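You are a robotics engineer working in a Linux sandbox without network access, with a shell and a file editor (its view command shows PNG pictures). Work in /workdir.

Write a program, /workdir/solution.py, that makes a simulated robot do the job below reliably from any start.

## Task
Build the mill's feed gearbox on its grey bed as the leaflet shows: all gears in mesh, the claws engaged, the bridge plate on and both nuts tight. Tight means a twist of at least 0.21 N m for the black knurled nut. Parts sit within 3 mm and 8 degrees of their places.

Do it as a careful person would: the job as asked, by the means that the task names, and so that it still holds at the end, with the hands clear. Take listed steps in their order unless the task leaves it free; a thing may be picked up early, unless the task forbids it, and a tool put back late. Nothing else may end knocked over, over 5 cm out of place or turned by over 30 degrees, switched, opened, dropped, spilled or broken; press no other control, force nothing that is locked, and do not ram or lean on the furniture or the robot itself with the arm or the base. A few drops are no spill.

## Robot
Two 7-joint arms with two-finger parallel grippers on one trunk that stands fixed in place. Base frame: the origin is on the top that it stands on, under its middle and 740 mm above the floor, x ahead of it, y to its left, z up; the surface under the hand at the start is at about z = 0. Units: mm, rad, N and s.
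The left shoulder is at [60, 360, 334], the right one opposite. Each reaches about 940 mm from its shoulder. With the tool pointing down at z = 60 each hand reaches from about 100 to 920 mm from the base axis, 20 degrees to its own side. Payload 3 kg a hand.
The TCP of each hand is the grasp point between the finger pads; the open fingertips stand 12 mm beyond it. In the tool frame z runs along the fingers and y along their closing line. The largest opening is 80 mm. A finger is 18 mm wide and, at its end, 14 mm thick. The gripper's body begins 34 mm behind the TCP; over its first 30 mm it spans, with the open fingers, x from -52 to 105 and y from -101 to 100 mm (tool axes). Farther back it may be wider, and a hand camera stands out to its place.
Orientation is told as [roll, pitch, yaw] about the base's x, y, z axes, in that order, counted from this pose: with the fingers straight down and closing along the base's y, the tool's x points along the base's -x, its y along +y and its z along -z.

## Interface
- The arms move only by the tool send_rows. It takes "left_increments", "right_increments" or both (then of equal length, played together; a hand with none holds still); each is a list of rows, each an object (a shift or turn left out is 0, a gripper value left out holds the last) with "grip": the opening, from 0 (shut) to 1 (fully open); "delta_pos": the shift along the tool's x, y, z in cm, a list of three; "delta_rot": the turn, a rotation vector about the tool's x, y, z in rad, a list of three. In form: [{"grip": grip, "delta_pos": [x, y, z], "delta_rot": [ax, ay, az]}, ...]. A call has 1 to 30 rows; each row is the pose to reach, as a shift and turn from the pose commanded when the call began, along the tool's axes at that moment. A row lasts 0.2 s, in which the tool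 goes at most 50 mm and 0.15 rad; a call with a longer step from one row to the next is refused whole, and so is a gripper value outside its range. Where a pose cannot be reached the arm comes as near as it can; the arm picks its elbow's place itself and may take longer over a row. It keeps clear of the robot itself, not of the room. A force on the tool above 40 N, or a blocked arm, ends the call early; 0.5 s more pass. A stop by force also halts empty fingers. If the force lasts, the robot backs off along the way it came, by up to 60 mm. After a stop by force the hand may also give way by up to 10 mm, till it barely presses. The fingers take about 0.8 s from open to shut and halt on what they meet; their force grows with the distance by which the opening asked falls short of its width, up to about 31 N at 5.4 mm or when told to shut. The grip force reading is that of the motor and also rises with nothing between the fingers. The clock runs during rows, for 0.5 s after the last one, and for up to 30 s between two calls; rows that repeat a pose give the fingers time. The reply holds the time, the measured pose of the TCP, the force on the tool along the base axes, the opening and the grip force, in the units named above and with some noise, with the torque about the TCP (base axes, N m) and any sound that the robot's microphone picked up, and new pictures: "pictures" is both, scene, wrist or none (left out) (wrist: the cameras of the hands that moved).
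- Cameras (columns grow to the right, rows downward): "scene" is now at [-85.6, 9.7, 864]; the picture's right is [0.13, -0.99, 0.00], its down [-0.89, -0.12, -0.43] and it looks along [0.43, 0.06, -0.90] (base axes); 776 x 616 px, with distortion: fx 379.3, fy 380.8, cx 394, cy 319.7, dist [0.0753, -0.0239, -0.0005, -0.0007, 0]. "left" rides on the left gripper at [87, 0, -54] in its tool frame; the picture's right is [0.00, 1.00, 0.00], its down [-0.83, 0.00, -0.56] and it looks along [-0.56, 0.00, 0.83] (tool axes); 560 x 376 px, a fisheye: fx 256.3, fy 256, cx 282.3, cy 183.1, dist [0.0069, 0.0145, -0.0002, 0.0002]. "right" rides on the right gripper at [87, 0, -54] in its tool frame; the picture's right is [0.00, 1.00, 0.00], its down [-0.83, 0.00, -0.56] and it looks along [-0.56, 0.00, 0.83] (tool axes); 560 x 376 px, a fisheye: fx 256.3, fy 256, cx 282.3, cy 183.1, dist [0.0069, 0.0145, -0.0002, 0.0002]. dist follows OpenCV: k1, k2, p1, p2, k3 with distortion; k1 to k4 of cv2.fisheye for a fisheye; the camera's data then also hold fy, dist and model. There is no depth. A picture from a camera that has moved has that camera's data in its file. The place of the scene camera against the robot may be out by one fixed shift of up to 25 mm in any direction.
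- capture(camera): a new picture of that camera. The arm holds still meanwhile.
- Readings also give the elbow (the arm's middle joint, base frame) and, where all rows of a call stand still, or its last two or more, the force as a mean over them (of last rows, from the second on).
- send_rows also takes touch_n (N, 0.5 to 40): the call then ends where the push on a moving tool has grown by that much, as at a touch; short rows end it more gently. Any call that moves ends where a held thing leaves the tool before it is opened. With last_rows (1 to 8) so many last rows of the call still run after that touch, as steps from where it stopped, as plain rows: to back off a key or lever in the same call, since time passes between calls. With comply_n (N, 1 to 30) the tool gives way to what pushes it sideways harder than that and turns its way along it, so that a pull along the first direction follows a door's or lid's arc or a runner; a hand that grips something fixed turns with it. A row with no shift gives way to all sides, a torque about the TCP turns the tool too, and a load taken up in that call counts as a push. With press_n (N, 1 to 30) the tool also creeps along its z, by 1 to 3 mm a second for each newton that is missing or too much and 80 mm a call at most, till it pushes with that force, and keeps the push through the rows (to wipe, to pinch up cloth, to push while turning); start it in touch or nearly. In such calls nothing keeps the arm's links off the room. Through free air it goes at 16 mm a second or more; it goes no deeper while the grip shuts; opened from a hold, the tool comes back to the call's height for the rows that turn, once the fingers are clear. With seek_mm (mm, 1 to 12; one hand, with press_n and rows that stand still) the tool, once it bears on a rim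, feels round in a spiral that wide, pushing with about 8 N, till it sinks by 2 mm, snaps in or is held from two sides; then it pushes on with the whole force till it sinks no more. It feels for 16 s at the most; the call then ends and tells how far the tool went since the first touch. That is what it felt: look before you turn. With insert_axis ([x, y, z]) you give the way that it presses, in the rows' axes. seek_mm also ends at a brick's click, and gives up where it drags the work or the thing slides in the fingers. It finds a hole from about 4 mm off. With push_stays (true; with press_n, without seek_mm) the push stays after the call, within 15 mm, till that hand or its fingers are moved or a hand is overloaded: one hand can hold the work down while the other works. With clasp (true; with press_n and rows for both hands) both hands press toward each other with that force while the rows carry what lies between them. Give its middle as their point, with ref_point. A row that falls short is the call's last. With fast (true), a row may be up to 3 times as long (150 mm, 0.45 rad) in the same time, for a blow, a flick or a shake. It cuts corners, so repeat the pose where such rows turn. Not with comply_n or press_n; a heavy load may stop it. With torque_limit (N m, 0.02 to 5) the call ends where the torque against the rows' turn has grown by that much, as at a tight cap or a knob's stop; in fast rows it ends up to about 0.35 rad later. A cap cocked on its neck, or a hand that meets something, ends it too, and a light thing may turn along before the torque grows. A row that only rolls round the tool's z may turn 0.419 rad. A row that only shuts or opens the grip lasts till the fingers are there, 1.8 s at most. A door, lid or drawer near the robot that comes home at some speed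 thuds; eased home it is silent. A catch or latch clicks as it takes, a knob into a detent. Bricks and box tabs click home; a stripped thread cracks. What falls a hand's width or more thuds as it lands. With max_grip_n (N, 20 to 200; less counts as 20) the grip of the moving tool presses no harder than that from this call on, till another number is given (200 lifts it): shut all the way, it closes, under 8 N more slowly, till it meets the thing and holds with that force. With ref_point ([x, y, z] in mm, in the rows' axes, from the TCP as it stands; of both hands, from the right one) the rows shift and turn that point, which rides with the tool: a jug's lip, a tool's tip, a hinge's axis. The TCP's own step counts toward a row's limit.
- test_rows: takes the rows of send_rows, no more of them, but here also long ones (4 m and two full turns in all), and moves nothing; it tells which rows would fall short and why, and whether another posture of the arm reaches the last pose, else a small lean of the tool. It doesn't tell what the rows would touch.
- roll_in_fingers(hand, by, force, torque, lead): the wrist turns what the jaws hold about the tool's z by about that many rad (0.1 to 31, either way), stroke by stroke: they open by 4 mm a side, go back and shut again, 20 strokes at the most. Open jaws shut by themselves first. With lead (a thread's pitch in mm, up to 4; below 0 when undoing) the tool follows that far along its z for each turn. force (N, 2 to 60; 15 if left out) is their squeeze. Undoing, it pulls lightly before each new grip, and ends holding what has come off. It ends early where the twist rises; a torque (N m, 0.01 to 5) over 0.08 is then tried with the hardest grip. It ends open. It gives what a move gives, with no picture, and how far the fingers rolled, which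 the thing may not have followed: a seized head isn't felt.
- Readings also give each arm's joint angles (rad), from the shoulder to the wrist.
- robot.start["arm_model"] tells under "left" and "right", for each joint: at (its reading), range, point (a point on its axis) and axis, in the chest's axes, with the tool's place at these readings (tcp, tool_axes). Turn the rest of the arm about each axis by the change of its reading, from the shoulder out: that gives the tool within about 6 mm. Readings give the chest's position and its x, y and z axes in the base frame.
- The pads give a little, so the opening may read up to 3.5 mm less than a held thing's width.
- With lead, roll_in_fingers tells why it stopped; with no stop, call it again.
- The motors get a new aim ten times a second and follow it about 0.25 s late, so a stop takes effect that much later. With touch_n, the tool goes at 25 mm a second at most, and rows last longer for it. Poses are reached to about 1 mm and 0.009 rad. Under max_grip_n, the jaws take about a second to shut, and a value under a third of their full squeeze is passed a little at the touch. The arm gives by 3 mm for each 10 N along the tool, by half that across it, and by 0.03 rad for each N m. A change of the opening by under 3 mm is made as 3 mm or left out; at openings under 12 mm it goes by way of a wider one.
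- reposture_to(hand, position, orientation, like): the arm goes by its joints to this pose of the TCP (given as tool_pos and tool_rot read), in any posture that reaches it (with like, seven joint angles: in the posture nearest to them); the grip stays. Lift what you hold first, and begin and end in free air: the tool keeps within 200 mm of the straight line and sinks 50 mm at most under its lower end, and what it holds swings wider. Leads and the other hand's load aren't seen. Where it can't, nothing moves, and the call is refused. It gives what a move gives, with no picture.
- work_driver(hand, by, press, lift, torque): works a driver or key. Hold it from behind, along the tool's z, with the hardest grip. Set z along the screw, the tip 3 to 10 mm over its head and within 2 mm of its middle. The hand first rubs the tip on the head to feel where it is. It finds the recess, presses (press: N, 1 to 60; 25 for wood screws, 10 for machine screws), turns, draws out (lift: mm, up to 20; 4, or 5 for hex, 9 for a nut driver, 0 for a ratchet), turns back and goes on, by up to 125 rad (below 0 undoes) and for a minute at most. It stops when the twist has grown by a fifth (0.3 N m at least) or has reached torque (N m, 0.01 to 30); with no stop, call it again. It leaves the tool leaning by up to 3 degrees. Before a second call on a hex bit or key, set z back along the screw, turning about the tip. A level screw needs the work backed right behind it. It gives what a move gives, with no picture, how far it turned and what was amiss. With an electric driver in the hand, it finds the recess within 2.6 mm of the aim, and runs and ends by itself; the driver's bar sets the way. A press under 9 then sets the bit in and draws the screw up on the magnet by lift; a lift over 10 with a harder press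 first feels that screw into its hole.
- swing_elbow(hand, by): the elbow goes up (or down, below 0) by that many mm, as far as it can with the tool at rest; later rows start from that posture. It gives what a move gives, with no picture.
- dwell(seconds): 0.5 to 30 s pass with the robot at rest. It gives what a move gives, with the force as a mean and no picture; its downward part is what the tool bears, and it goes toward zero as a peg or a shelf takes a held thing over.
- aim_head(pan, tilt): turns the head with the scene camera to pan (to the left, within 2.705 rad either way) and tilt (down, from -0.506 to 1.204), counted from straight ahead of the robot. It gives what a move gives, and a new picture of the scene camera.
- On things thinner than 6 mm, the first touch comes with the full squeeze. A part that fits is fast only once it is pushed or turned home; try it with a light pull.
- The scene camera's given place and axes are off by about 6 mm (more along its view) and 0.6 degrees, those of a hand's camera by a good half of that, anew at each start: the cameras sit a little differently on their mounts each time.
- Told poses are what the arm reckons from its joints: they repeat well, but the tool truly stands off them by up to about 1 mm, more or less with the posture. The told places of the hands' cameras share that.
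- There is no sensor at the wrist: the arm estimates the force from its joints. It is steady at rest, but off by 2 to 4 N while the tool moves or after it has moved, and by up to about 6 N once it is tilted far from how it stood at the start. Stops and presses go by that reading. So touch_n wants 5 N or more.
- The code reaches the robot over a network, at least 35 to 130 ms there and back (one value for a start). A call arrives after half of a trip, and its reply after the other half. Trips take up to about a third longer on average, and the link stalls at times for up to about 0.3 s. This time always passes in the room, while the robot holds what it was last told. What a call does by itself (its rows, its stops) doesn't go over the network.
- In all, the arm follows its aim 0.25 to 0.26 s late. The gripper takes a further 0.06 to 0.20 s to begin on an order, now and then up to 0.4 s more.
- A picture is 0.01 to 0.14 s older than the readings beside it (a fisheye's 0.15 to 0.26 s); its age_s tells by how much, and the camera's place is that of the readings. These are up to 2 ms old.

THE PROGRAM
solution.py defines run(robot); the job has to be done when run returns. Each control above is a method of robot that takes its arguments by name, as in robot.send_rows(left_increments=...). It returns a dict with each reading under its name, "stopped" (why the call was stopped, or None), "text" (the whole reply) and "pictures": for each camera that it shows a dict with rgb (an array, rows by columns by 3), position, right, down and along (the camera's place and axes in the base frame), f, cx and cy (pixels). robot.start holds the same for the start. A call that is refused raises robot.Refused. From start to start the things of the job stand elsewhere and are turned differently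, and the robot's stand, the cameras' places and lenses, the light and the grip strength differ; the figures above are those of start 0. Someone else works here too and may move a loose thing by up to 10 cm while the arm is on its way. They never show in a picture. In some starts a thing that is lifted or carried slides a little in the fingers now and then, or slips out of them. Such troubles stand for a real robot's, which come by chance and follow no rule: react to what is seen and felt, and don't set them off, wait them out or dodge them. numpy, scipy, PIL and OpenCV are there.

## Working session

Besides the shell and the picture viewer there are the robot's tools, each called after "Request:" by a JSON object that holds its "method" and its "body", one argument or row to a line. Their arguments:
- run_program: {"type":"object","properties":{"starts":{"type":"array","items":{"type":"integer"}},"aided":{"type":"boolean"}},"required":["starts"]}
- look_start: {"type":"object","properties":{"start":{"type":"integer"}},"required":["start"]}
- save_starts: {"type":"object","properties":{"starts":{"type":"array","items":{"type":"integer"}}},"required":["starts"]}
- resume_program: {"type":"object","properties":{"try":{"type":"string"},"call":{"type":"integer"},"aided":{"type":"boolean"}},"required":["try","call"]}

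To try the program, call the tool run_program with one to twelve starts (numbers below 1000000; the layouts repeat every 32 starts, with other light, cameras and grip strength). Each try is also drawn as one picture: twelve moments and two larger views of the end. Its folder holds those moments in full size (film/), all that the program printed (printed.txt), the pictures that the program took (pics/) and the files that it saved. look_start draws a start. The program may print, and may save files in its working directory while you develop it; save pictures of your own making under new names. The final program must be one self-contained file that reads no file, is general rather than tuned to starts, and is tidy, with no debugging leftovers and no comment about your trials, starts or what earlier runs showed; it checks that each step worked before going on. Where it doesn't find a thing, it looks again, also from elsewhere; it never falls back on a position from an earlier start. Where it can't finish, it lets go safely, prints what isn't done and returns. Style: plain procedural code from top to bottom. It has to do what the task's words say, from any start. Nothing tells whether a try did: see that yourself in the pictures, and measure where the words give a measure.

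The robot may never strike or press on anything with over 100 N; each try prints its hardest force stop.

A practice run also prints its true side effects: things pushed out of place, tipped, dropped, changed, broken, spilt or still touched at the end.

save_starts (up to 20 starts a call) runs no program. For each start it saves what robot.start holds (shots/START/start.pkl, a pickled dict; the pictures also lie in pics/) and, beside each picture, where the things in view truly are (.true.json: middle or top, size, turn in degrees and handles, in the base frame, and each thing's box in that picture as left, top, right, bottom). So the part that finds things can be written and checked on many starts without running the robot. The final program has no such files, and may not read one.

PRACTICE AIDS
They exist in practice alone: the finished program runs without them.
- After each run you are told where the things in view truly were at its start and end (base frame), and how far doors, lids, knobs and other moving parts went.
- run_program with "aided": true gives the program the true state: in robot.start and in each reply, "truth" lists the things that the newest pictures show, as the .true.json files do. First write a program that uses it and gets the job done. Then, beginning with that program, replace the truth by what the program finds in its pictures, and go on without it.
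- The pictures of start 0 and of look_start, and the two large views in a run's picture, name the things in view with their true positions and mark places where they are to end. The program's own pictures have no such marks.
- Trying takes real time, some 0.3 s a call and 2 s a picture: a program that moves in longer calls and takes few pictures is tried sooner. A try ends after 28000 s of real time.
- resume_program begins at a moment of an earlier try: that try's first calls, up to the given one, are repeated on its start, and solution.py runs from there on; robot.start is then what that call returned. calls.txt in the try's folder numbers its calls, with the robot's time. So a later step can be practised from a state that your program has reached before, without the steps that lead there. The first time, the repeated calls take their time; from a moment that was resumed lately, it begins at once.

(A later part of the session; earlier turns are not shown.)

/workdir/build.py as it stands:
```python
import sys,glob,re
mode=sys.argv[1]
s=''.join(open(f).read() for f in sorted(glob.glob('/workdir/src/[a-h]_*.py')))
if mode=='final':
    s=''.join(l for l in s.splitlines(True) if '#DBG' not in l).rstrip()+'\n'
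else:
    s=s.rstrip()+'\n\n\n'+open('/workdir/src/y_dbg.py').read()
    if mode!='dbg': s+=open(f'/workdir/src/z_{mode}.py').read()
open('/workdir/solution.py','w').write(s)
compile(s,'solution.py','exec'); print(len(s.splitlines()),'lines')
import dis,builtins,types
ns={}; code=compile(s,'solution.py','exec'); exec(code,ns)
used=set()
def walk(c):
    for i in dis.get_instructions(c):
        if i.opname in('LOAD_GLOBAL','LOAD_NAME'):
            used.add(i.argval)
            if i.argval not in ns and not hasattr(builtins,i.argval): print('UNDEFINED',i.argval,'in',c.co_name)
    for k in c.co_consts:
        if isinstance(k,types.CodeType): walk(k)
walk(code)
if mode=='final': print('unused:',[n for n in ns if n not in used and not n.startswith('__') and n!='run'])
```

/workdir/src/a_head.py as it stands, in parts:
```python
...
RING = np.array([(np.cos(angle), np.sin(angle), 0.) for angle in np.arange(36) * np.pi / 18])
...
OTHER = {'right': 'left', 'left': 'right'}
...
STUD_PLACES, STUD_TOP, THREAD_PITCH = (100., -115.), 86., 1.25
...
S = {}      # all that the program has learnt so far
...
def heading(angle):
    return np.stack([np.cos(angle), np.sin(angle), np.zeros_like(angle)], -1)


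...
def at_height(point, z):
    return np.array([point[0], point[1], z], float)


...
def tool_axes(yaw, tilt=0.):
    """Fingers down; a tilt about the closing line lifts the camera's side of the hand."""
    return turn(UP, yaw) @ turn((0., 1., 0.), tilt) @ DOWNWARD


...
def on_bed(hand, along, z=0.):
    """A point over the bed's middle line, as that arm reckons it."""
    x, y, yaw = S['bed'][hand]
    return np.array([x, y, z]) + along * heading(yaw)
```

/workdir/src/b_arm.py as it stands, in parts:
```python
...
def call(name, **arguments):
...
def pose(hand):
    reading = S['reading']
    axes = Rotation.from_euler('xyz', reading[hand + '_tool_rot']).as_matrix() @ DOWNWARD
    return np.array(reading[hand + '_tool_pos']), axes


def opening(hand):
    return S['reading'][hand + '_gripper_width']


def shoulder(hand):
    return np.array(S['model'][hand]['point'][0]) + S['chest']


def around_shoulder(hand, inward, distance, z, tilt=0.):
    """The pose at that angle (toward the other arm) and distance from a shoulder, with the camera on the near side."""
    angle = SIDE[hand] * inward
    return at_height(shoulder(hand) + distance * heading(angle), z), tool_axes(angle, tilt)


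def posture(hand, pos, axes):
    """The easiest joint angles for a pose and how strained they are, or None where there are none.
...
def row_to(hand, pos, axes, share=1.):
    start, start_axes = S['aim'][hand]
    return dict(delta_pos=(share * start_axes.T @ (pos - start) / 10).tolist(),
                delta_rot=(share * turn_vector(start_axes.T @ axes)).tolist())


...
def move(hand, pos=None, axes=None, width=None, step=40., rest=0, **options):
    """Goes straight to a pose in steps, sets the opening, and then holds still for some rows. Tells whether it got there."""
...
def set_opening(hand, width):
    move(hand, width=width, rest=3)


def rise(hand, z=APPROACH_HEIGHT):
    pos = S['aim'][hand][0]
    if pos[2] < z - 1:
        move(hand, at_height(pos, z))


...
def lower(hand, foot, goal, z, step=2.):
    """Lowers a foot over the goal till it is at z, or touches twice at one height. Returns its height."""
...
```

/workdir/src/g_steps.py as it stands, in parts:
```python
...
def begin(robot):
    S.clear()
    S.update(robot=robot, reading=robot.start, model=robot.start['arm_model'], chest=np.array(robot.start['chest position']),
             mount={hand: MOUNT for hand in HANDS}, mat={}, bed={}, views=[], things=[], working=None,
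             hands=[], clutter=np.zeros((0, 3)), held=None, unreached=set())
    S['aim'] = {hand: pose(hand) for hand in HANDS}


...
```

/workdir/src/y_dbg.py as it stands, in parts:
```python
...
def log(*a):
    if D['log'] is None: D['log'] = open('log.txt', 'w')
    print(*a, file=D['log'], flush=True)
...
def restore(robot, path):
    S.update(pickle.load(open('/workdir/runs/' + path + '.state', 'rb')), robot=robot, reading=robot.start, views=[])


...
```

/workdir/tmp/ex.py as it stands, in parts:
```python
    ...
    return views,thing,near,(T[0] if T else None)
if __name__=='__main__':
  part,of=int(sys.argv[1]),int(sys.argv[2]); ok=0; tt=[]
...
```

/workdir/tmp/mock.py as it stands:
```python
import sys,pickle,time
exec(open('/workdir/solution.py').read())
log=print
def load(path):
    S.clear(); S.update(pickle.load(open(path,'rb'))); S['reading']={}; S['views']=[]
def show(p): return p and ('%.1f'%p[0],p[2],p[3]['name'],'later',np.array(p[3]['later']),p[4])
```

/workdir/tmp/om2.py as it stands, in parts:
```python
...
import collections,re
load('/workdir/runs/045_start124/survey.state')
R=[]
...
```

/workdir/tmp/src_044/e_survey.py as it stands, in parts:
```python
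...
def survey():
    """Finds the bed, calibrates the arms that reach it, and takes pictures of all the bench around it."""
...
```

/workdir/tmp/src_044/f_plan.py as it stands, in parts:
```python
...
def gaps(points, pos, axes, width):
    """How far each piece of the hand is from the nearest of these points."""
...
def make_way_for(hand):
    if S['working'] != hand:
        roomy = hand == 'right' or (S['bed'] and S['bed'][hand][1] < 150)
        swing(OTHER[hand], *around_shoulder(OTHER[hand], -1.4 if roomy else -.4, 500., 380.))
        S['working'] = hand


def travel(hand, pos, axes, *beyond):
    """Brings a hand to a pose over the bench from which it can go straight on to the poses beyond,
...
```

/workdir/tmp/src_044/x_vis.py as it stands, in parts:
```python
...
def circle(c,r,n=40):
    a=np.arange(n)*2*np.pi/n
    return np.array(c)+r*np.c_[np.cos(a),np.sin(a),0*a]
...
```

```bash
cd /workdir; cat tmp/lay.py; python3 tmp/lay.py runs/042_start122 runs/045_start140 runs/045_start124 >/dev/null 2>&1; ls -t tmp/*.png | head -3
```

```text
exec(open('/workdir/tmp/mock.py').read())
ims=[]
for path in sys.argv[1:]:
    load('/workdir/runs/%s/survey.state'%path)
    by=S['bed'][S['hands'][0]][1]; k=.9
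    im=np.full((int(760*k),int(1100*k),3),255,np.uint8)
    def P(p): return (int((by+550-p[1])*k),int((700-p[0])*k))
    for p in S['clutter']: cv2.circle(im,P(p),1,(200,int(max(0,220-p[2]*2)),200),-1)
    for p in robot_body('left',0): cv2.circle(im,P(p),1,(150,150,150),-1)
    for t in S['things']:
        cv2.polylines(im,[cv2.convexHull(np.array([P(p) for p in cloud(t)]))],True,(0,0,200) if t['loose'] else (0,0,0),1)
        cv2.putText(im,t['kind'][:5],P(t['place']),0,.4,(200,0,0))
    cv2.putText(im,path,(5,15),0,.5,(0,0,0)); ims.append(im)
cv2.imwrite('/workdir/tmp/m.png',np.vstack(ims))
tmp/m.png
tmp/m2.png
```

```bash
cd /workdir && python3 tmp/lay.py 042_start122 045_start140 045_start124 && python3 -c "
import cv2
im=cv2.imread('tmp/m.png'); h=im.shape[0]//3
cv2.imwrite('tmp/m.png',cv2.hconcat([im[i*h+200:(i+1)*h,100:640] for i in range(3)]))"
```

```text
(no output)
```

View /workdir/tmp/m.png

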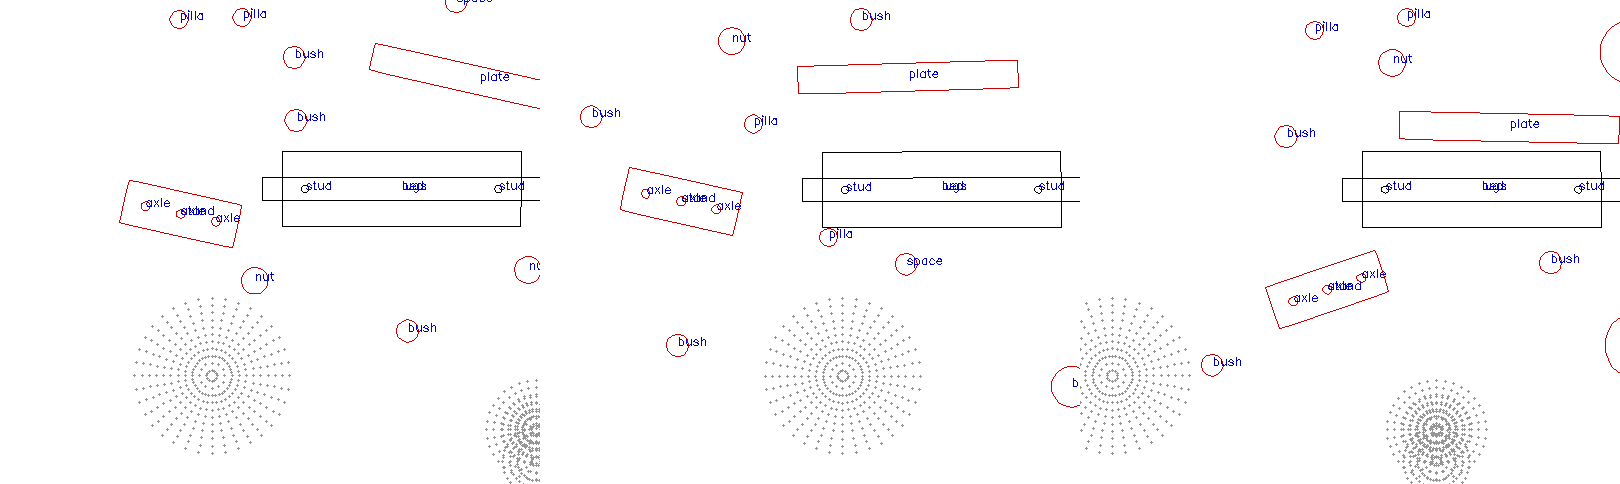

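```bash
cd /workdir && cat > src/z_t7.py <<'EOF'


def run(robot):
    begin(robot)
    rng = np.random.default_rng()
    x0 = [t['centre'] for t in robot.start['truth'] if 'plate' in t['name']][0][0]
    mode = {335: 0, 392: 1, 387: 2, 503: 3}[int(round(x0))]
    hand = 'right' if mode in (0, 3) else 'left'
    make_way_for(hand)
    travel(hand, *around_shoulder(hand, .6, 420., 280.))
    centre = at_height(S['chest'] if mode == 2 else shoulder('left'), 0.)
    out = []
    def ask(pos, axes):
        return call('test_rows', **{hand + '_increments': [row_to(hand, pos, axes)]})['text']
    for n in range(380):
        if n % 95 == 0:
            set_opening(hand, 80. if n % 190 else 30.)
        while True:
            ang = rng.uniform(-1.2, 1.9) if mode == 2 else rng.uniform(-1.9, .5 if mode != 1 else 1.6)
            tilt, z = rng.uniform(-.6, 1.25), rng.uniform(15, 80) if mode != 3 and rng.random() < .7 else rng.uniform(80, 200)
            yaw = rng.uniform(0, 2 * np.pi) if abs(tilt) < .4 else ang + rng.uniform(-1.3, 1.3) + np.pi * (tilt < 0)
            axes = tool_axes(yaw, tilt)
            far = at_height(centre + 280 * heading(ang), z)
            if posture(hand, far, axes) and 'no clear' not in ask(far, axes):
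                break
        lo, hi, text = 24., 280., ''
        for _ in range(8):
            mid = (lo + hi) / 2
            t = ask(at_height(centre + mid * heading(ang), z), axes)
            if 'no clear' in t: lo, text = mid, t
            else: hi = mid
        out.append(dict(mode=mode, hand=hand, ang=ang, tilt=tilt, yaw=yaw, z=z, r=hi, text=text, opening=opening(hand), centre=centre,
                        other=S['reading'][OTHER[hand] + '_joint angles']))
        pickle.dump(out, open('oracle.pkl', 'wb'))
    print(len(out))
EOF
python3 build.py t7
```

```text
1880 lines
```

Request:
{"method": "run_program", "body": {
  "starts": [124,140,122,128],
  "aided": true
}}

```text
start 124: the program ran to its end; ended at 223 s after 3499 calls; force stops 0; side effects: none; picture: runs/047_start124/film.png
truly, at the start (base frame, mm): steel axle middle [140.0, 161.0, 44.0], turned -70.0 degrees; flanged bush middle [187.0, -128.0, 24.0], turned 115.0 degrees; steel axle middle [153.0, 123.0, 44.0], turned -70.0 degrees; flanged bush middle [326.0, 168.0, 24.0], turned 57.0 degrees; steel axle middle [167.0, 86.0, 44.0], turned -70.0 degrees; flanged bush middle [70.0, 250.0, 24.0], turned 163.0 degrees; black gear middle [237.0, -260.0, 21.0], turned 113.0 degrees; steel gear middle [91.0, -227.0, 12.0], turned 151.0 degrees; brass gear middle [316.0, -320.0, 12.0], turned -79.0 degrees; short spacer middle [474.0, -373.0, 12.0], turned -118.0 degrees; cream gear middle [419.0, -216.0, 9.0], turned 41.0 degrees; blue pillar middle [444.0, 136.0, 24.0], turned -126.0 degrees; blue pillar middle [460.0, 34.0, 24.0], turned 40.0 degrees; bridge plate middle [335.0, -81.0, 5.0], turned -91.0 degrees; black knurled nut middle [408.0, 49.0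, 9.0], turned 176.0 degrees; black knurled nut middle [394.0, -349.0, 9.0], turned 28.0 degrees
truly, at the end (base frame, mm): steel axle middle [140.0, 161.0, 44.0], turned -70.0 degrees; flanged bush middle [187.0, -128.0, 24.0], turned 115.0 degrees; steel axle middle [153.0, 123.0, 44.0], turned -70.0 degrees; flanged bush middle [326.0, 168.0, 24.0], turned 57.0 degrees; steel axle middle [167.0, 86.0, 44.0], turned -70.0 degrees; flanged bush middle [70.0, 250.0, 24.0], turned 163.0 degrees; black gear middle [237.0, -260.0, 21.0], turned 113.0 degrees; steel gear middle [91.0, -227.0, 12.0], turned 151.0 degrees; brass gear middle [316.0, -320.0, 12.0], turned -79.0 degrees; short spacer middle [474.0, -373.0, 12.0], turned -118.0 degrees; cream gear middle [419.0, -216.0, 9.0], turned 41.0 degrees; blue pillar middle [444.0, 136.0, 24.0], turned -126.0 degrees; blue pillar middle [460.0, 34.0, 24.0], turned 40.0 degrees; bridge plate middle [335.0, -81.0, 5.0], turned -91.0 degrees; black knurled nut middle [408.0, 49.0, 9.0], turned 176.0 degrees; black knurled nut middle [394.0, -349.0, 9.0], turned 28.0 degrees
380

start 140: the program ran to its end; ended at 427 s after 3461 calls; force stops 0; side effects: none; picture: runs/047_start140/film.png
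truly, at the start (base frame, mm): steel axle middle [263.0, 579.0, 44.0], turned -104.0 degrees; flanged bush middle [93.0, 543.0, 24.0], turned -107.0 degrees; steel axle middle [253.0, 540.0, 44.0], turned -104.0 degrees; flanged bush middle [458.0, 340.0, 24.0], turned 85.0 degrees; steel axle middle [243.0, 501.0, 44.0], turned -104.0 degrees; flanged bush middle [348.0, 641.0, 24.0], turned 150.0 degrees; black gear middle [397.0, -75.0, 21.0], turned -34.0 degrees; steel gear middle [276.0, 10.0, 12.0], turned 14.0 degrees; short spacer middle [184.0, 290.0, 12.0], turned 140.0 degrees; cream gear middle [388.0, 18.0, 9.0], turned 17.0 degrees; blue pillar middle [214.0, 377.0, 24.0], turned 112.0 degrees; blue pillar middle [341.0, 460.0, 24.0], turned 9.0 degrees; bridge plate middle [392.0, 287.0, 5.0], turned 91.0 degrees; black knurled nut middle [432.0, 485.0, 9.0], turned -70.0 degrees; black knurled nut middle [177.0, 60.0, 9.0], turned 3.0 degrees; gearbox leaflet middle [607.0, 188.0, 133.0], turned -91.0 degrees
truly, at the end (base frame, mm): steel axle middle [263.0, 579.0, 44.0], turned -104.0 degrees; flanged bush middle [93.0, 543.0, 24.0], turned -107.0 degrees; steel axle middle [253.0, 540.0, 44.0], turned -104.0 degrees; flanged bush middle [458.0, 340.0, 24.0], turned 85.0 degrees; steel axle middle [243.0, 501.0, 44.0], turned -104.0 degrees; flanged bush middle [348.0, 641.0, 24.0], turned 150.0 degrees; black gear middle [397.0, -75.0, 21.0], turned -34.0 degrees; steel gear middle [276.0, 10.0, 12.0], turned 14.0 degrees; short spacer middle [184.0, 290.0, 12.0], turned 140.0 degrees; cream gear middle [388.0, 18.0, 9.0], turned 17.0 degrees; blue pillar middle [214.0, 377.0, 24.0], turned 112.0 degrees; blue pillar middle [341.0, 460.0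, 24.0], turned 9.0 degrees; bridge plate middle [392.0, 287.0, 5.0], turned 91.0 degrees; black knurled nut middle [432.0, 485.0, 9.0], turned -70.0 degrees; black knurled nut middle [177.0, 60.0, 9.0], turned 3.0 degrees; gearbox leaflet middle [607.0, 188.0, 133.0], turned -91.0 degrees
380

start 122: the program ran to its end; ended at 387 s after 3525 calls; force stops 0; side effects: none; picture: runs/047_start122/film.png
truly, at the start (base frame, mm): steel axle middle [247.0, 435.0, 44.0], turned -103.0 degrees; steel axle middle [238.0, 396.0, 44.0], turned -103.0 degrees; flanged bush middle [414.0, 269.0, 24.0], turned 75.0 degrees; steel axle middle [230.0, 357.0, 44.0], turned -103.0 degrees; flanged bush middle [343.0, 268.0, 24.0], turned -98.0 degrees; steel gear middle [281.0, -60.0, 12.0], turned -173.0 degrees; brass gear middle [289.0, -154.0, 12.0], turned 27.0 degrees; short spacer middle [476.0, 88.0, 12.0], turned -48.0 degrees; cream gear middle [391.0, -124.0, 9.0], turned -119.0 degrees; blue pillar middle [456.0, 396.0, 24.0], turned 180.0 degrees; blue pillar middle [459.0, 328.0, 24.0], turned 29.0 degrees; bridge plate middle [387.0, 62.0, 5.0], turned -102.0 degrees; black knurled nut middle [165.0, 313.0, 9.0], turned -98.0 degrees; gearbox leaflet middle [631.0, 150.0, 133.0], turned -90.0 degrees; axle stand middle [238.0, 396.0, 10.0], turned -103.0 degrees
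truly, at the end (base frame, mm): steel axle middle [247.0, 435.0, 44.0], turned -103.0 degrees; steel axle middle [238.0, 396.0, 44.0], turned -103.0 degrees; flanged bush middle [414.0, 269.0, 24.0], turned 75.0 degrees; steel axle middle [230.0, 357.0, 44.0], turned -103.0 degrees; flanged bush middle [343.0, 268.0, 24.0], turned -98.0 degrees; steel gear middle [281.0, -60.0, 12.0], turned -173.0 degrees; short spacer middle [476.0, 88.0, 12.0], turned -48.0 degrees; cream gear middle [391.0, -124.0, 9.0], turned -119.0 degrees; blue pillar middle [456.0, 396.0, 24.0], turned 180.0 degrees; blue pillar middle [459.0, 328.0, 24.0], turned 29.0 degrees; bridge plate middle [387.0, 62.0, 5.0], turned -102.0 degrees; black knurled nut middle [165.0, 313.0, 9.0], turned -98.0 degrees; gearbox leaflet middle [631.0, 150.0, 133.0], turned -90.0 degrees; handwheel leaflet middle [631.0, -530.0, 133.0], turned -90.0 degrees; brass washer middle [402.0, -480.0, 3.0], turned -90.0 degrees; axle stand middle [238.0, 396.0, 10.0], turned -103.0 degrees
380

start 128: the program ran to its end; ended at 477 s after 3516 calls; force stops 0; side effects: none; picture: runs/047_start128/film.png
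truly, at the start (base frame, mm): steel axle middle [319.0, 351.0, 44.0], turned -88.0 degrees; flanged bush middle [502.0, 222.0, 24.0], turned -8.0 degrees; steel axle middle [321.0, 311.0, 44.0], turned -88.0 degrees; flanged bush middle [173.0, 123.0, 24.0], turned -66.0 degrees; steel axle middle [322.0, 271.0, 44.0], turned -88.0 degrees; flanged bush middle [94.0, 195.0, 24.0], turned 75.0 degrees; black gear middle [432.0, -227.0, 21.0], turned -122.0 degrees; steel gear middle [469.0, 13.0, 12.0], turned -164.0 degrees; brass gear middle [215.0, -275.0, 12.0], turned 147.0 degrees; short spacer middle [241.0, -96.0, 12.0], turned 103.0 degrees; cream gear middle [357.0, -55.0, 9.0], turned 50.0 degrees; blue pillar middle [417.0, 114.0, 24.0], turned -20.0 degrees; blue pillar middle [375.0, 176.0, 24.0], turned -37.0 degrees; bridge plate middle [503.0, -209.0, 5.0], turned 91.0 degrees; black knurled nut middle [372.0, -221.0, 9.0], turned 86.0 degrees; black knurled nut middle [339.0, -324.0, 9.0], turned -27.0 degrees
truly, at the end (base frame, mm): steel axle middle [319.0, 351.0, 44.0], turned -88.0 degrees; flanged bush middle [502.0, 222.0, 24.0], turned -8.0 degrees; steel axle middle [321.0, 311.0, 44.0], turned -88.0 degrees; flanged bush middle [173.0, 123.0, 24.0], turned -66.0 degrees; steel axle middle [322.0, 271.0, 44.0], turned -88.0 degrees; flanged bush middle [94.0, 195.0, 24.0], turned 75.0 degrees; black gear middle [432.0, -227.0, 21.0], turned -122.0 degrees; steel gear middle [469.0, 13.0, 12.0], turned -164.0 degrees; brass gear middle [215.0, -275.0, 12.0], turned 147.0 degrees; short spacer middle [241.0, -96.0, 12.0], turned 103.0 degrees; cream gear middle [357.0, -55.0, 9.0], turned 50.0 degrees; blue pillar middle [417.0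, 114.0, 24.0], turned -20.0 degrees; blue pillar middle [375.0, 176.0, 24.0], turned -37.0 degrees; bridge plate middle [503.0, -209.0, 5.0], turned 91.0 degrees; black knurled nut middle [372.0, -221.0, 9.0], turned 86.0 degrees; black knurled nut middle [339.0, -324.0, 9.0], turned -27.0 degrees
380
```

```bash
cd /workdir && cat > tmp/om3.py <<'EOF'
exec(open('/workdir/tmp/mock.py').read())
import collections,re
load('/workdir/runs/045_start124/survey.state')
DATA={}
for s in (124,140,122,128):
    d=pickle.load(open(f'/workdir/runs/047_start{s}/oracle.pkl','rb'))
    for e in d:
        e['axes']=tool_axes(e['yaw'],e['tilt']); e['pos']=at_height(e['centre']+(e['r']-.5)*heading(e['ang']),e['z'])
        e['mine']=posture(e['hand'],e['pos']-3*heading(e['ang']),e['axes']) is not None
    DATA[d[0]['mode']]=d
if __name__=='__main__':
  import matplotlib; matplotlib.use('Agg'); import matplotlib.pyplot as plt
  fig,ax=plt.subplots(2,4,figsize=(20,10))
  for m,d in DATA.items():
    print(m,len(d),sum(e['mine'] for e in d),collections.Counter(re.search(r': ([^;]*);',e['text'].split('(',1)[1])[1] if e['text'] else '' for e in d).most_common(4))
    body=np.vstack([at_height(d[0]['centre'],z) for z in np.arange(0,330,4.)])
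    rows=[]
    for e in d:
        if not e['mine']: continue
        inner=e['opening']/2
        pieces=np.array([[(-9, inner, -10), (9, inner + 14, 12)],[(-11, inner, -34), (11, inner + 28, -10)],[(-31, 0, -100), (31, 45, -34)],[(-31, 45, -100), (31, 102, -34)],[(-53, 0, -100), (-31, 40, -44)],[(31, 0, -100), (106, 18, -42)],[(-60, 0, -260), (60, 60, -100)]])
        loc=((body-e['pos'])@e['axes'])[:,None]; loc[...,1]=abs(loc[...,1])
        dd=np.linalg.norm(np.maximum(np.maximum(pieces[:,0]-loc,loc-pieces[:,1]),0),axis=2)
        i,k=np.unravel_index(dd.argmin(),dd.shape); rows.append((k,dd.min(),body[i,2],e['ang'],e['opening']))
    rows=np.array(rows)
    for k in range(7):
        r=rows[rows[:,0]==k]
        ax[0,m].plot(r[:,2],r[:,1],'.',label=str(k)); ax[1,m].plot(r[:,3],r[:,1],'.')
    ax[0,m].legend(); ax[0,m].set_title(str(m)); ax[0,m].grid(); ax[1,m].grid()
  plt.tight_layout(); plt.savefig('/workdir/tmp/m.png',dpi=70)
EOF
python3 tmp/om3.py
```

```text
Traceback (most recent call last):
  File "/workdir/tmp/om3.py", line 12, in <module>
    import matplotlib; matplotlib.use('Agg'); import matplotlib.pyplot as plt
    ^^^^^^^^^^^^^^^^^
ModuleNotFoundError: No module named 'matplotlib'
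```

```bash
cd /workdir && cat > tmp/plot.py <<'EOF'
import cv2,numpy as np
COL=[(0,0,255),(0,160,0),(255,0,0),(0,165,255),(200,0,200),(200,200,0),(0,0,0),(128,128,128)]
def plot(series,xr,yr,title='',w=400,h=330,xs=None,ys=None):
    im=np.full((h,w,3),255,np.uint8)
    P=lambda x,y:(int(30+(x-xr[0])/(xr[1]-xr[0])*(w-35)),int(h-18-(y-yr[0])/(yr[1]-yr[0])*(h-36)))
    for x in np.arange(xr[0],xr[1]+1e-9,xs or (xr[1]-xr[0])/5): cv2.line(im,P(x,yr[0]),P(x,yr[1]),(225,)*3); cv2.putText(im,'%g'%round(x,2),(P(x,0)[0]-8,h-4),0,.33,(0,0,0))
    for y in np.arange(yr[0],yr[1]+1e-9,ys or (yr[1]-yr[0])/5): cv2.line(im,P(xr[0],y),P(xr[1],y),(225,)*3); cv2.putText(im,'%g'%round(y,2),(0,P(0,y)[1]+3),0,.33,(0,0,0))
    for k,(X,Y) in enumerate(series):
        for x,y in zip(X,Y): cv2.circle(im,P(x,y),2,COL[k%8],-1)
    cv2.putText(im,title,(35,12),0,.45,(0,0,0)); return im
EOF
python3 - <<'EOF'
s=open('/workdir/tmp/om3.py').read()
s=s.replace("""  import matplotlib; matplotlib.use('Agg'); import matplotlib.pyplot as plt
  fig,ax=plt.subplots(2,4,figsize=(20,10))
""","""  exec(open('/workdir/tmp/plot.py').read()); ims=[]
""")
s=s[:s.index("    for k in range(7):")]+"""    G=[rows[rows[:,0]==k] for k in range(7)]
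    ims.append(np.vstack([plot([(r[:,2],r[:,1]) for r in G],(0,350),(0,160),'mode %d by height'%m,ys=20),plot([(r[:,3],r[:,1]) for r in G],(-2,2),(0,160),'by bearing',ys=20,xs=.5)]))
  cv2.imwrite('/workdir/tmp/m.png',np.hstack(ims))
"""
open('/workdir/tmp/om3.py','w').write(s)
EOF
python3 tmp/om3.py
```

```text
0 380 376 [("the arm would meet the robot's body", 266), ('the arm would meet the other arm', 112), ('joint 7 at its end (1 is at the shoulder)', 2)]
1 380 158 [("the arm would meet the robot's body", 274), ('joint 4 at its end (1 is at the shoulder)', 51), ('joint 2, 4 at its end (1 is at the shoulder)', 44), ('joint 4, 7 at its end (1 is at the shoulder)', 9)]
2 380 354 [("the arm would meet the robot's body", 353), ('', 20), ('joint 7 at its end (1 is at the shoulder)', 4), ('joint 1, 2 at its end (1 is at the shoulder)', 1)]
3 380 376 [('the arm would meet the other arm', 200), ("the arm would meet the robot's body", 177), ('joint 7 at its end (1 is at the shoulder)', 3)]
```

View /workdir/tmp/m.png

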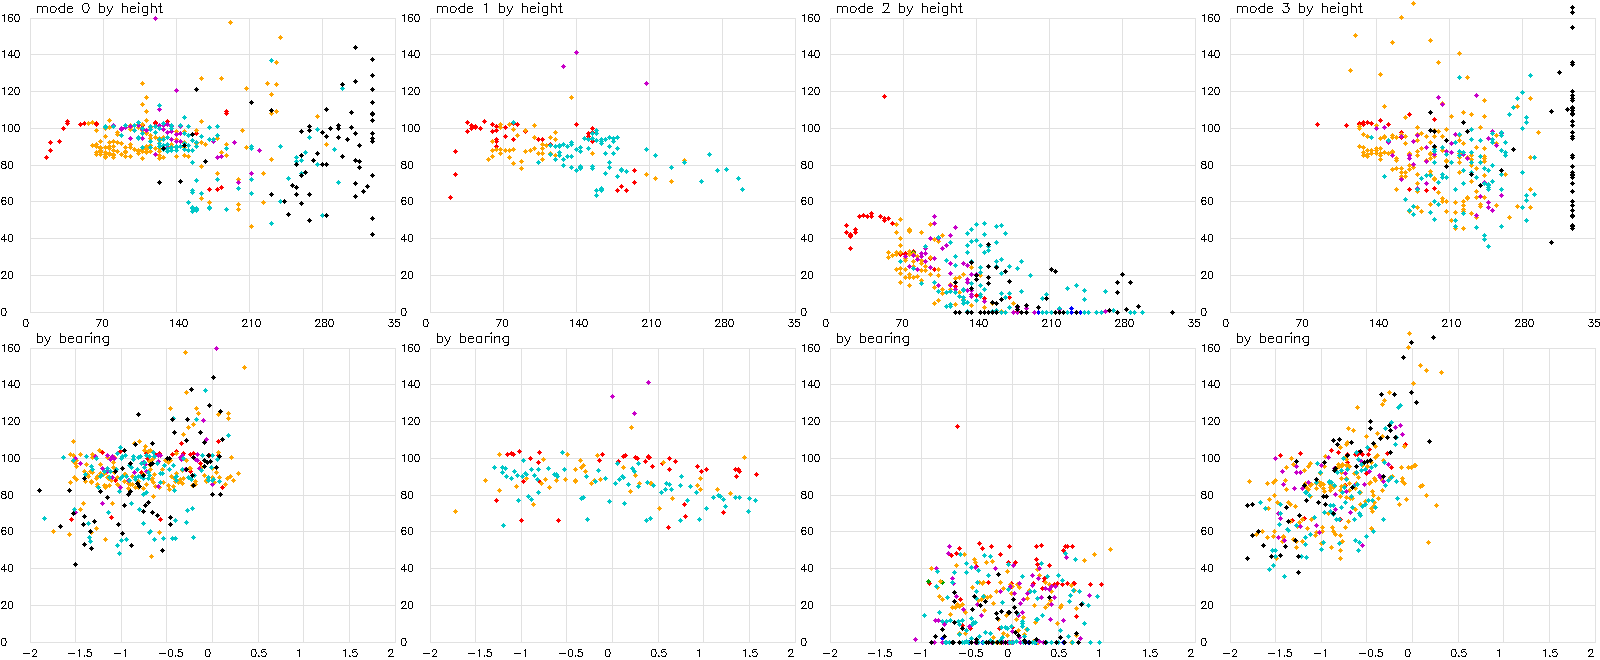

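```bash
cd /workdir && head -8 runs/045_start135/log.txt | cut -c1-260; grep -n "blocked" runs/04[0-5]*/log.txt | cut -c1-250 | head -30; grep -n "reposture" runs/045_start135/calls.txt | head -24 | cut -c1-200
```

```text
bed 0.758496880531311 [219.   3.   0.] 1.5707963267948966
mount left 23 [ 1.45 -0.09  5.97] [0.03 0.97 0.62] [217.07   7.6 ] 1.5713 px [0.19 0.38 0.64]
studs left [7.400259476155043, 3.1250738110393286]
mount right 24 [ 1.03  2.84 -1.21] [-4.6   3.39 -2.09] [217.09   7.42] 1.5702 px [0.12 0.34 0.62]
studs right [9.076685056090355, 3.602103639394045]
   STOP reposture_to stopped (right hand): the arm was blocked (hand on something outside); the commanded pose is now the measured one [array([ 596.9, -304.6,  289.8]), array([145.5, 852.5, 380.5])]
stock stand [ 74.  181.6   0. ] 0.60 err -1.0
stock plate [336.   31.6   0. ] 0.84 err 0.6
runs/040_start100/log.txt:545:   STOP send_rows stopped in row 4 (right hand): the arm was blocked (arm near the robot's body); the commanded pose is now the measured one [array([ 266.6, -156.6,   67.7]), array([144.8, 853.1, 380.4])]
runs/040_start100/log.txt:546:   SEEK [ 266.39 -157.06   25.8 ] 949.1 stopped in row 4 (right hand): the arm was blocked (arm near the robot's body); the commanded pose is now the measured one
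runs/040_start111/log.txt:165:   STOP send_rows stopped in row 2 (right hand): the arm was blocked; the commanded pose is now the measured one [array([302.4, 293. , 161.8]), array([144.9, 852.7, 380.1])]
runs/040_start111/log.txt:171:   STOP send_rows stopped in row 2 (right hand): the arm was blocked; the commanded pose is now the measured one [array([303. , 292.9, 143.4]), array([145. , 852.7, 380.2])]
runs/040_start112/log.txt:346:   STOP send_rows stopped in row 1 (right hand): the arm was blocked (arm near the robot's body); the commanded pose is now the measured one [array([ 340.6, -279.6,   47. ]), array([145. , 852.6, 380. ])]
runs/042_start114/log.txt:71:   STOP send_rows stopped in row 1 (right hand): the arm was blocked (arm near the robot's body); the commanded pose is now the measured one [array([ 82.8, 197.5,  87.7]), array([145.3, 852.5, 380.1])]
runs/042_start114/log.txt:73:   STOP send_rows stopped in row 1 (right hand): the arm was blocked (arm near the robot's body); the commanded pose is now the measured one [array([ 82.5, 197.7,  72.3]), array([145.2, 852.6, 380.1])]
runs/042_start114/log.txt:76:   STOP send_rows stopped in row 1 (right hand): the arm was blocked (arm near the robot's body); the commanded pose is now the measured one [array([ 83.1, 197.2,  63.8]), array([145.2, 852.6, 380.1])]
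runs/044_start117/log.txt:163:   STOP send_rows stopped in row 2 (left hand): the arm was blocked (arm near the robot's body); the commanded pose is now the measured one [array([ 521.5, -553.9,  379.6]), array([267. , 442.4,  94.3])]
runs/044_start117/log.txt:164:   SEEK [266.88 442.36  49.9 ] 740.1 stopped in row 2 (left hand): the arm was blocked (arm near the robot's body); the commanded pose is now the measured one
runs/044_start117/log.txt:168:   STOP send_rows stopped in row 1 (left hand): the arm was blocked (arm near the robot's body); the commanded pose is now the measured one [array([ 521.5, -553.9,  379.6]), array([267.8, 443.3,  78.6])]
runs/044_start117/log.txt:169:   SEEK [267.55 443.19  34.2 ] 768.6 stopped in row 1 (left hand): the arm was blocked (arm near the robot's body); the commanded pose is now the measured one
runs/044_start132/log.txt:118:   STOP send_rows stopped in row 1 (left hand): the arm was blocked (arm near the robot's body); the commanded pose is now the measured one [array([ 145.4, -852.6,  379.9]), array([  78.7, -180.5,   40.1])]
runs/044_start132/log.txt:121:   STOP send_rows stopped in row 1 (left hand): the arm was blocked (arm near the robot's body); the commanded pose is now the measured one [array([ 145.4, -852.5,  379.9]), array([  78.6, -180.3,   35.5])]
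runs/045_start135/log.txt:6:   STOP reposture_to stopped (right hand): the arm was blocked (hand on something outside); the commanded pose is now the measured one [array([ 596.9, -304.6,  289.8]), array([145.5, 852.5, 380.5])]
runs/045_start135/log.txt:29:   STOP send_rows stopped in row 1 (right hand): the arm was blocked (arm near the robot's body); the commanded pose is now the measured one [array([ 71.7, 181.8, 122.5]), array([145.4, 852.4, 380.5])]
runs/045_start135/log.txt:31:   STOP send_rows stopped in row 1 (right hand): the arm was blocked (arm near the robot's body); the commanded pose is now the measured one [array([ 71.9, 181.7, 105. ]), array([145.3, 852.4, 380.5])]
runs/045_start135/log.txt:34:   STOP send_rows stopped in row 1 (right hand): the arm was blocked (arm near the robot's body); the commanded pose is now the measured one [array([ 72.7, 181.3,  98.6]), array([145.3, 852.4, 380.5])]
1:1 3.2 s reposture_to
2:2 4.7 s reposture_to
4:4 7.5 s reposture_to
6:6 10.2 s reposture_to
8:8 12.9 s reposture_to
13:13 18.9 s reposture_to
14:14 21.4 s reposture_to
16:16 24.1 s reposture_to
18:18 26.8 s reposture_to
20:20 29.4 s reposture_to
25:25 35.8 s reposture_to
31:31 41.3 s reposture_to
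36:36 45.8 s reposture_to
42:42 51.3 s reposture_to
47:47 55.8 s reposture_to
53:53 61.3 s reposture_to
59:59 67.0 s reposture_to
64:64 71.3 s reposture_to
70:70 80.4 s reposture_to
72:72 83.8 s reposture_to
74:74 87.9 s reposture_to
76:76 93.0 s reposture_to
77:77 96.2 s reposture_to
83:83 101.7 s reposture_to
```

```bash
cd /workdir && cat > src/z_t8.py <<'EOF'


def run(robot):
    begin(robot)
    aim = S['aim']
    restore(robot, '045_start128/survey')
    S['aim'], S['working'] = aim, None
    hand, tilt = 'left', 1.0
    stud = max((on_bed(hand, a, STUD_TOP) for a in STUD_PLACES), key=lambda p: p[1])
    axes = tool_axes(0., tilt)
    print(travel(hand, stud + (-60, 0, 90), axes), stud)
    set_opening(hand, 30.)
    out = []
    for y in (0., 10., 20., 30., 42., 70., 94.):
        for s in np.arange(26., 140., 9.) if y < 50 else np.arange(26., 100., 12.):
            probe = lambda z: stud + (-s, y, z)
            pts = stud + np.vstack([4 * RING[::6], [[0, 0, 0]]])
            z = 60.
            while gaps(pts, probe(z), axes, 30.).min() > 0 and z > -40: z -= 1
            move(hand, at_height(S['aim'][hand][0], max(S['aim'][hand][0][2] + 12, probe(z + 14)[2])))
            move(hand, at_height(probe(0), S['aim'][hand][0][2]))
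            move(hand, probe(z + 10))
            zz = lower(hand, np.zeros(3), probe(0), max(probe(z - 30)[2], 66.), 1.5)
            pos, ax = pose(hand)
            out.append((y, s, z, zz - STUD_TOP, (stud - pos) @ ax))
            log(y, s, 'model', z, 'real %.1f' % (zz - STUD_TOP), (stud - pos) @ ax)
        rise(hand, 150.)
    pickle.dump(out, open('probe.pkl', 'wb'))
EOF
python3 build.py t8
```

```text
1873 lines
```

Request:
{"method": "run_program", "body": {
  "starts": [128],
  "aided": true
}}

```text
start 128: the program ran to its end; ended at 599 s after 392 calls; force stops 0; side effects: none; picture: runs/048_start128/film.png
truly, at the start (base frame, mm): steel axle middle [319.0, 351.0, 44.0], turned -88.0 degrees; flanged bush middle [502.0, 222.0, 24.0], turned -8.0 degrees; steel axle middle [321.0, 311.0, 44.0], turned -88.0 degrees; flanged bush middle [173.0, 123.0, 24.0], turned -66.0 degrees; steel axle middle [322.0, 271.0, 44.0], turned -88.0 degrees; flanged bush middle [94.0, 195.0, 24.0], turned 75.0 degrees; black gear middle [432.0, -227.0, 21.0], turned -122.0 degrees; steel gear middle [469.0, 13.0, 12.0], turned -164.0 degrees; brass gear middle [215.0, -275.0, 12.0], turned 147.0 degrees; short spacer middle [241.0, -96.0, 12.0], turned 103.0 degrees; cream gear middle [357.0, -55.0, 9.0], turned 50.0 degrees; blue pillar middle [417.0, 114.0, 24.0], turned -20.0 degrees; blue pillar middle [375.0, 176.0, 24.0], turned -37.0 degrees; bridge plate middle [503.0, -209.0, 5.0], turned 91.0 degrees; black knurled nut middle [372.0, -221.0, 9.0], turned 86.0 degrees; black knurled nut middle [339.0, -324.0, 9.0], turned -27.0 degrees
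truly, at the end (base frame, mm): steel axle middle [319.0, 351.0, 44.0], turned -88.0 degrees; flanged bush middle [502.0, 222.0, 24.0], turned -8.0 degrees; steel axle middle [321.0, 311.0, 44.0], turned -88.0 degrees; flanged bush middle [173.0, 123.0, 24.0], turned -66.0 degrees; steel axle middle [325.0, 274.0, 44.0], turned -86.0 degrees; flanged bush middle [94.0, 195.0, 24.0], turned 75.0 degrees; black gear middle [432.0, -227.0, 21.0], turned -122.0 degrees; steel gear middle [469.0, 13.0, 12.0], turned -164.0 degrees; brass gear middle [215.0, -275.0, 12.0], turned 147.0 degrees; short spacer middle [241.0, -96.0, 12.0], turned 103.0 degrees; cream gear middle [357.0, -55.0, 9.0], turned 50.0 degrees; blue pillar middle [417.0, 114.0, 24.0], turned -20.0 degrees; blue pillar middle [375.0, 176.0, 24.0], turned -37.0 degrees; bridge plate middle [503.0, -209.0, 5.0], turned 91.0 degrees; black knurled nut middle [372.0, -221.0, 9.0], turned 86.0 degrees; black knurled nut middle [339.0, -324.0, 9.0], turned -27.0 degrees
True [267.15 157.41  86.  ]
```

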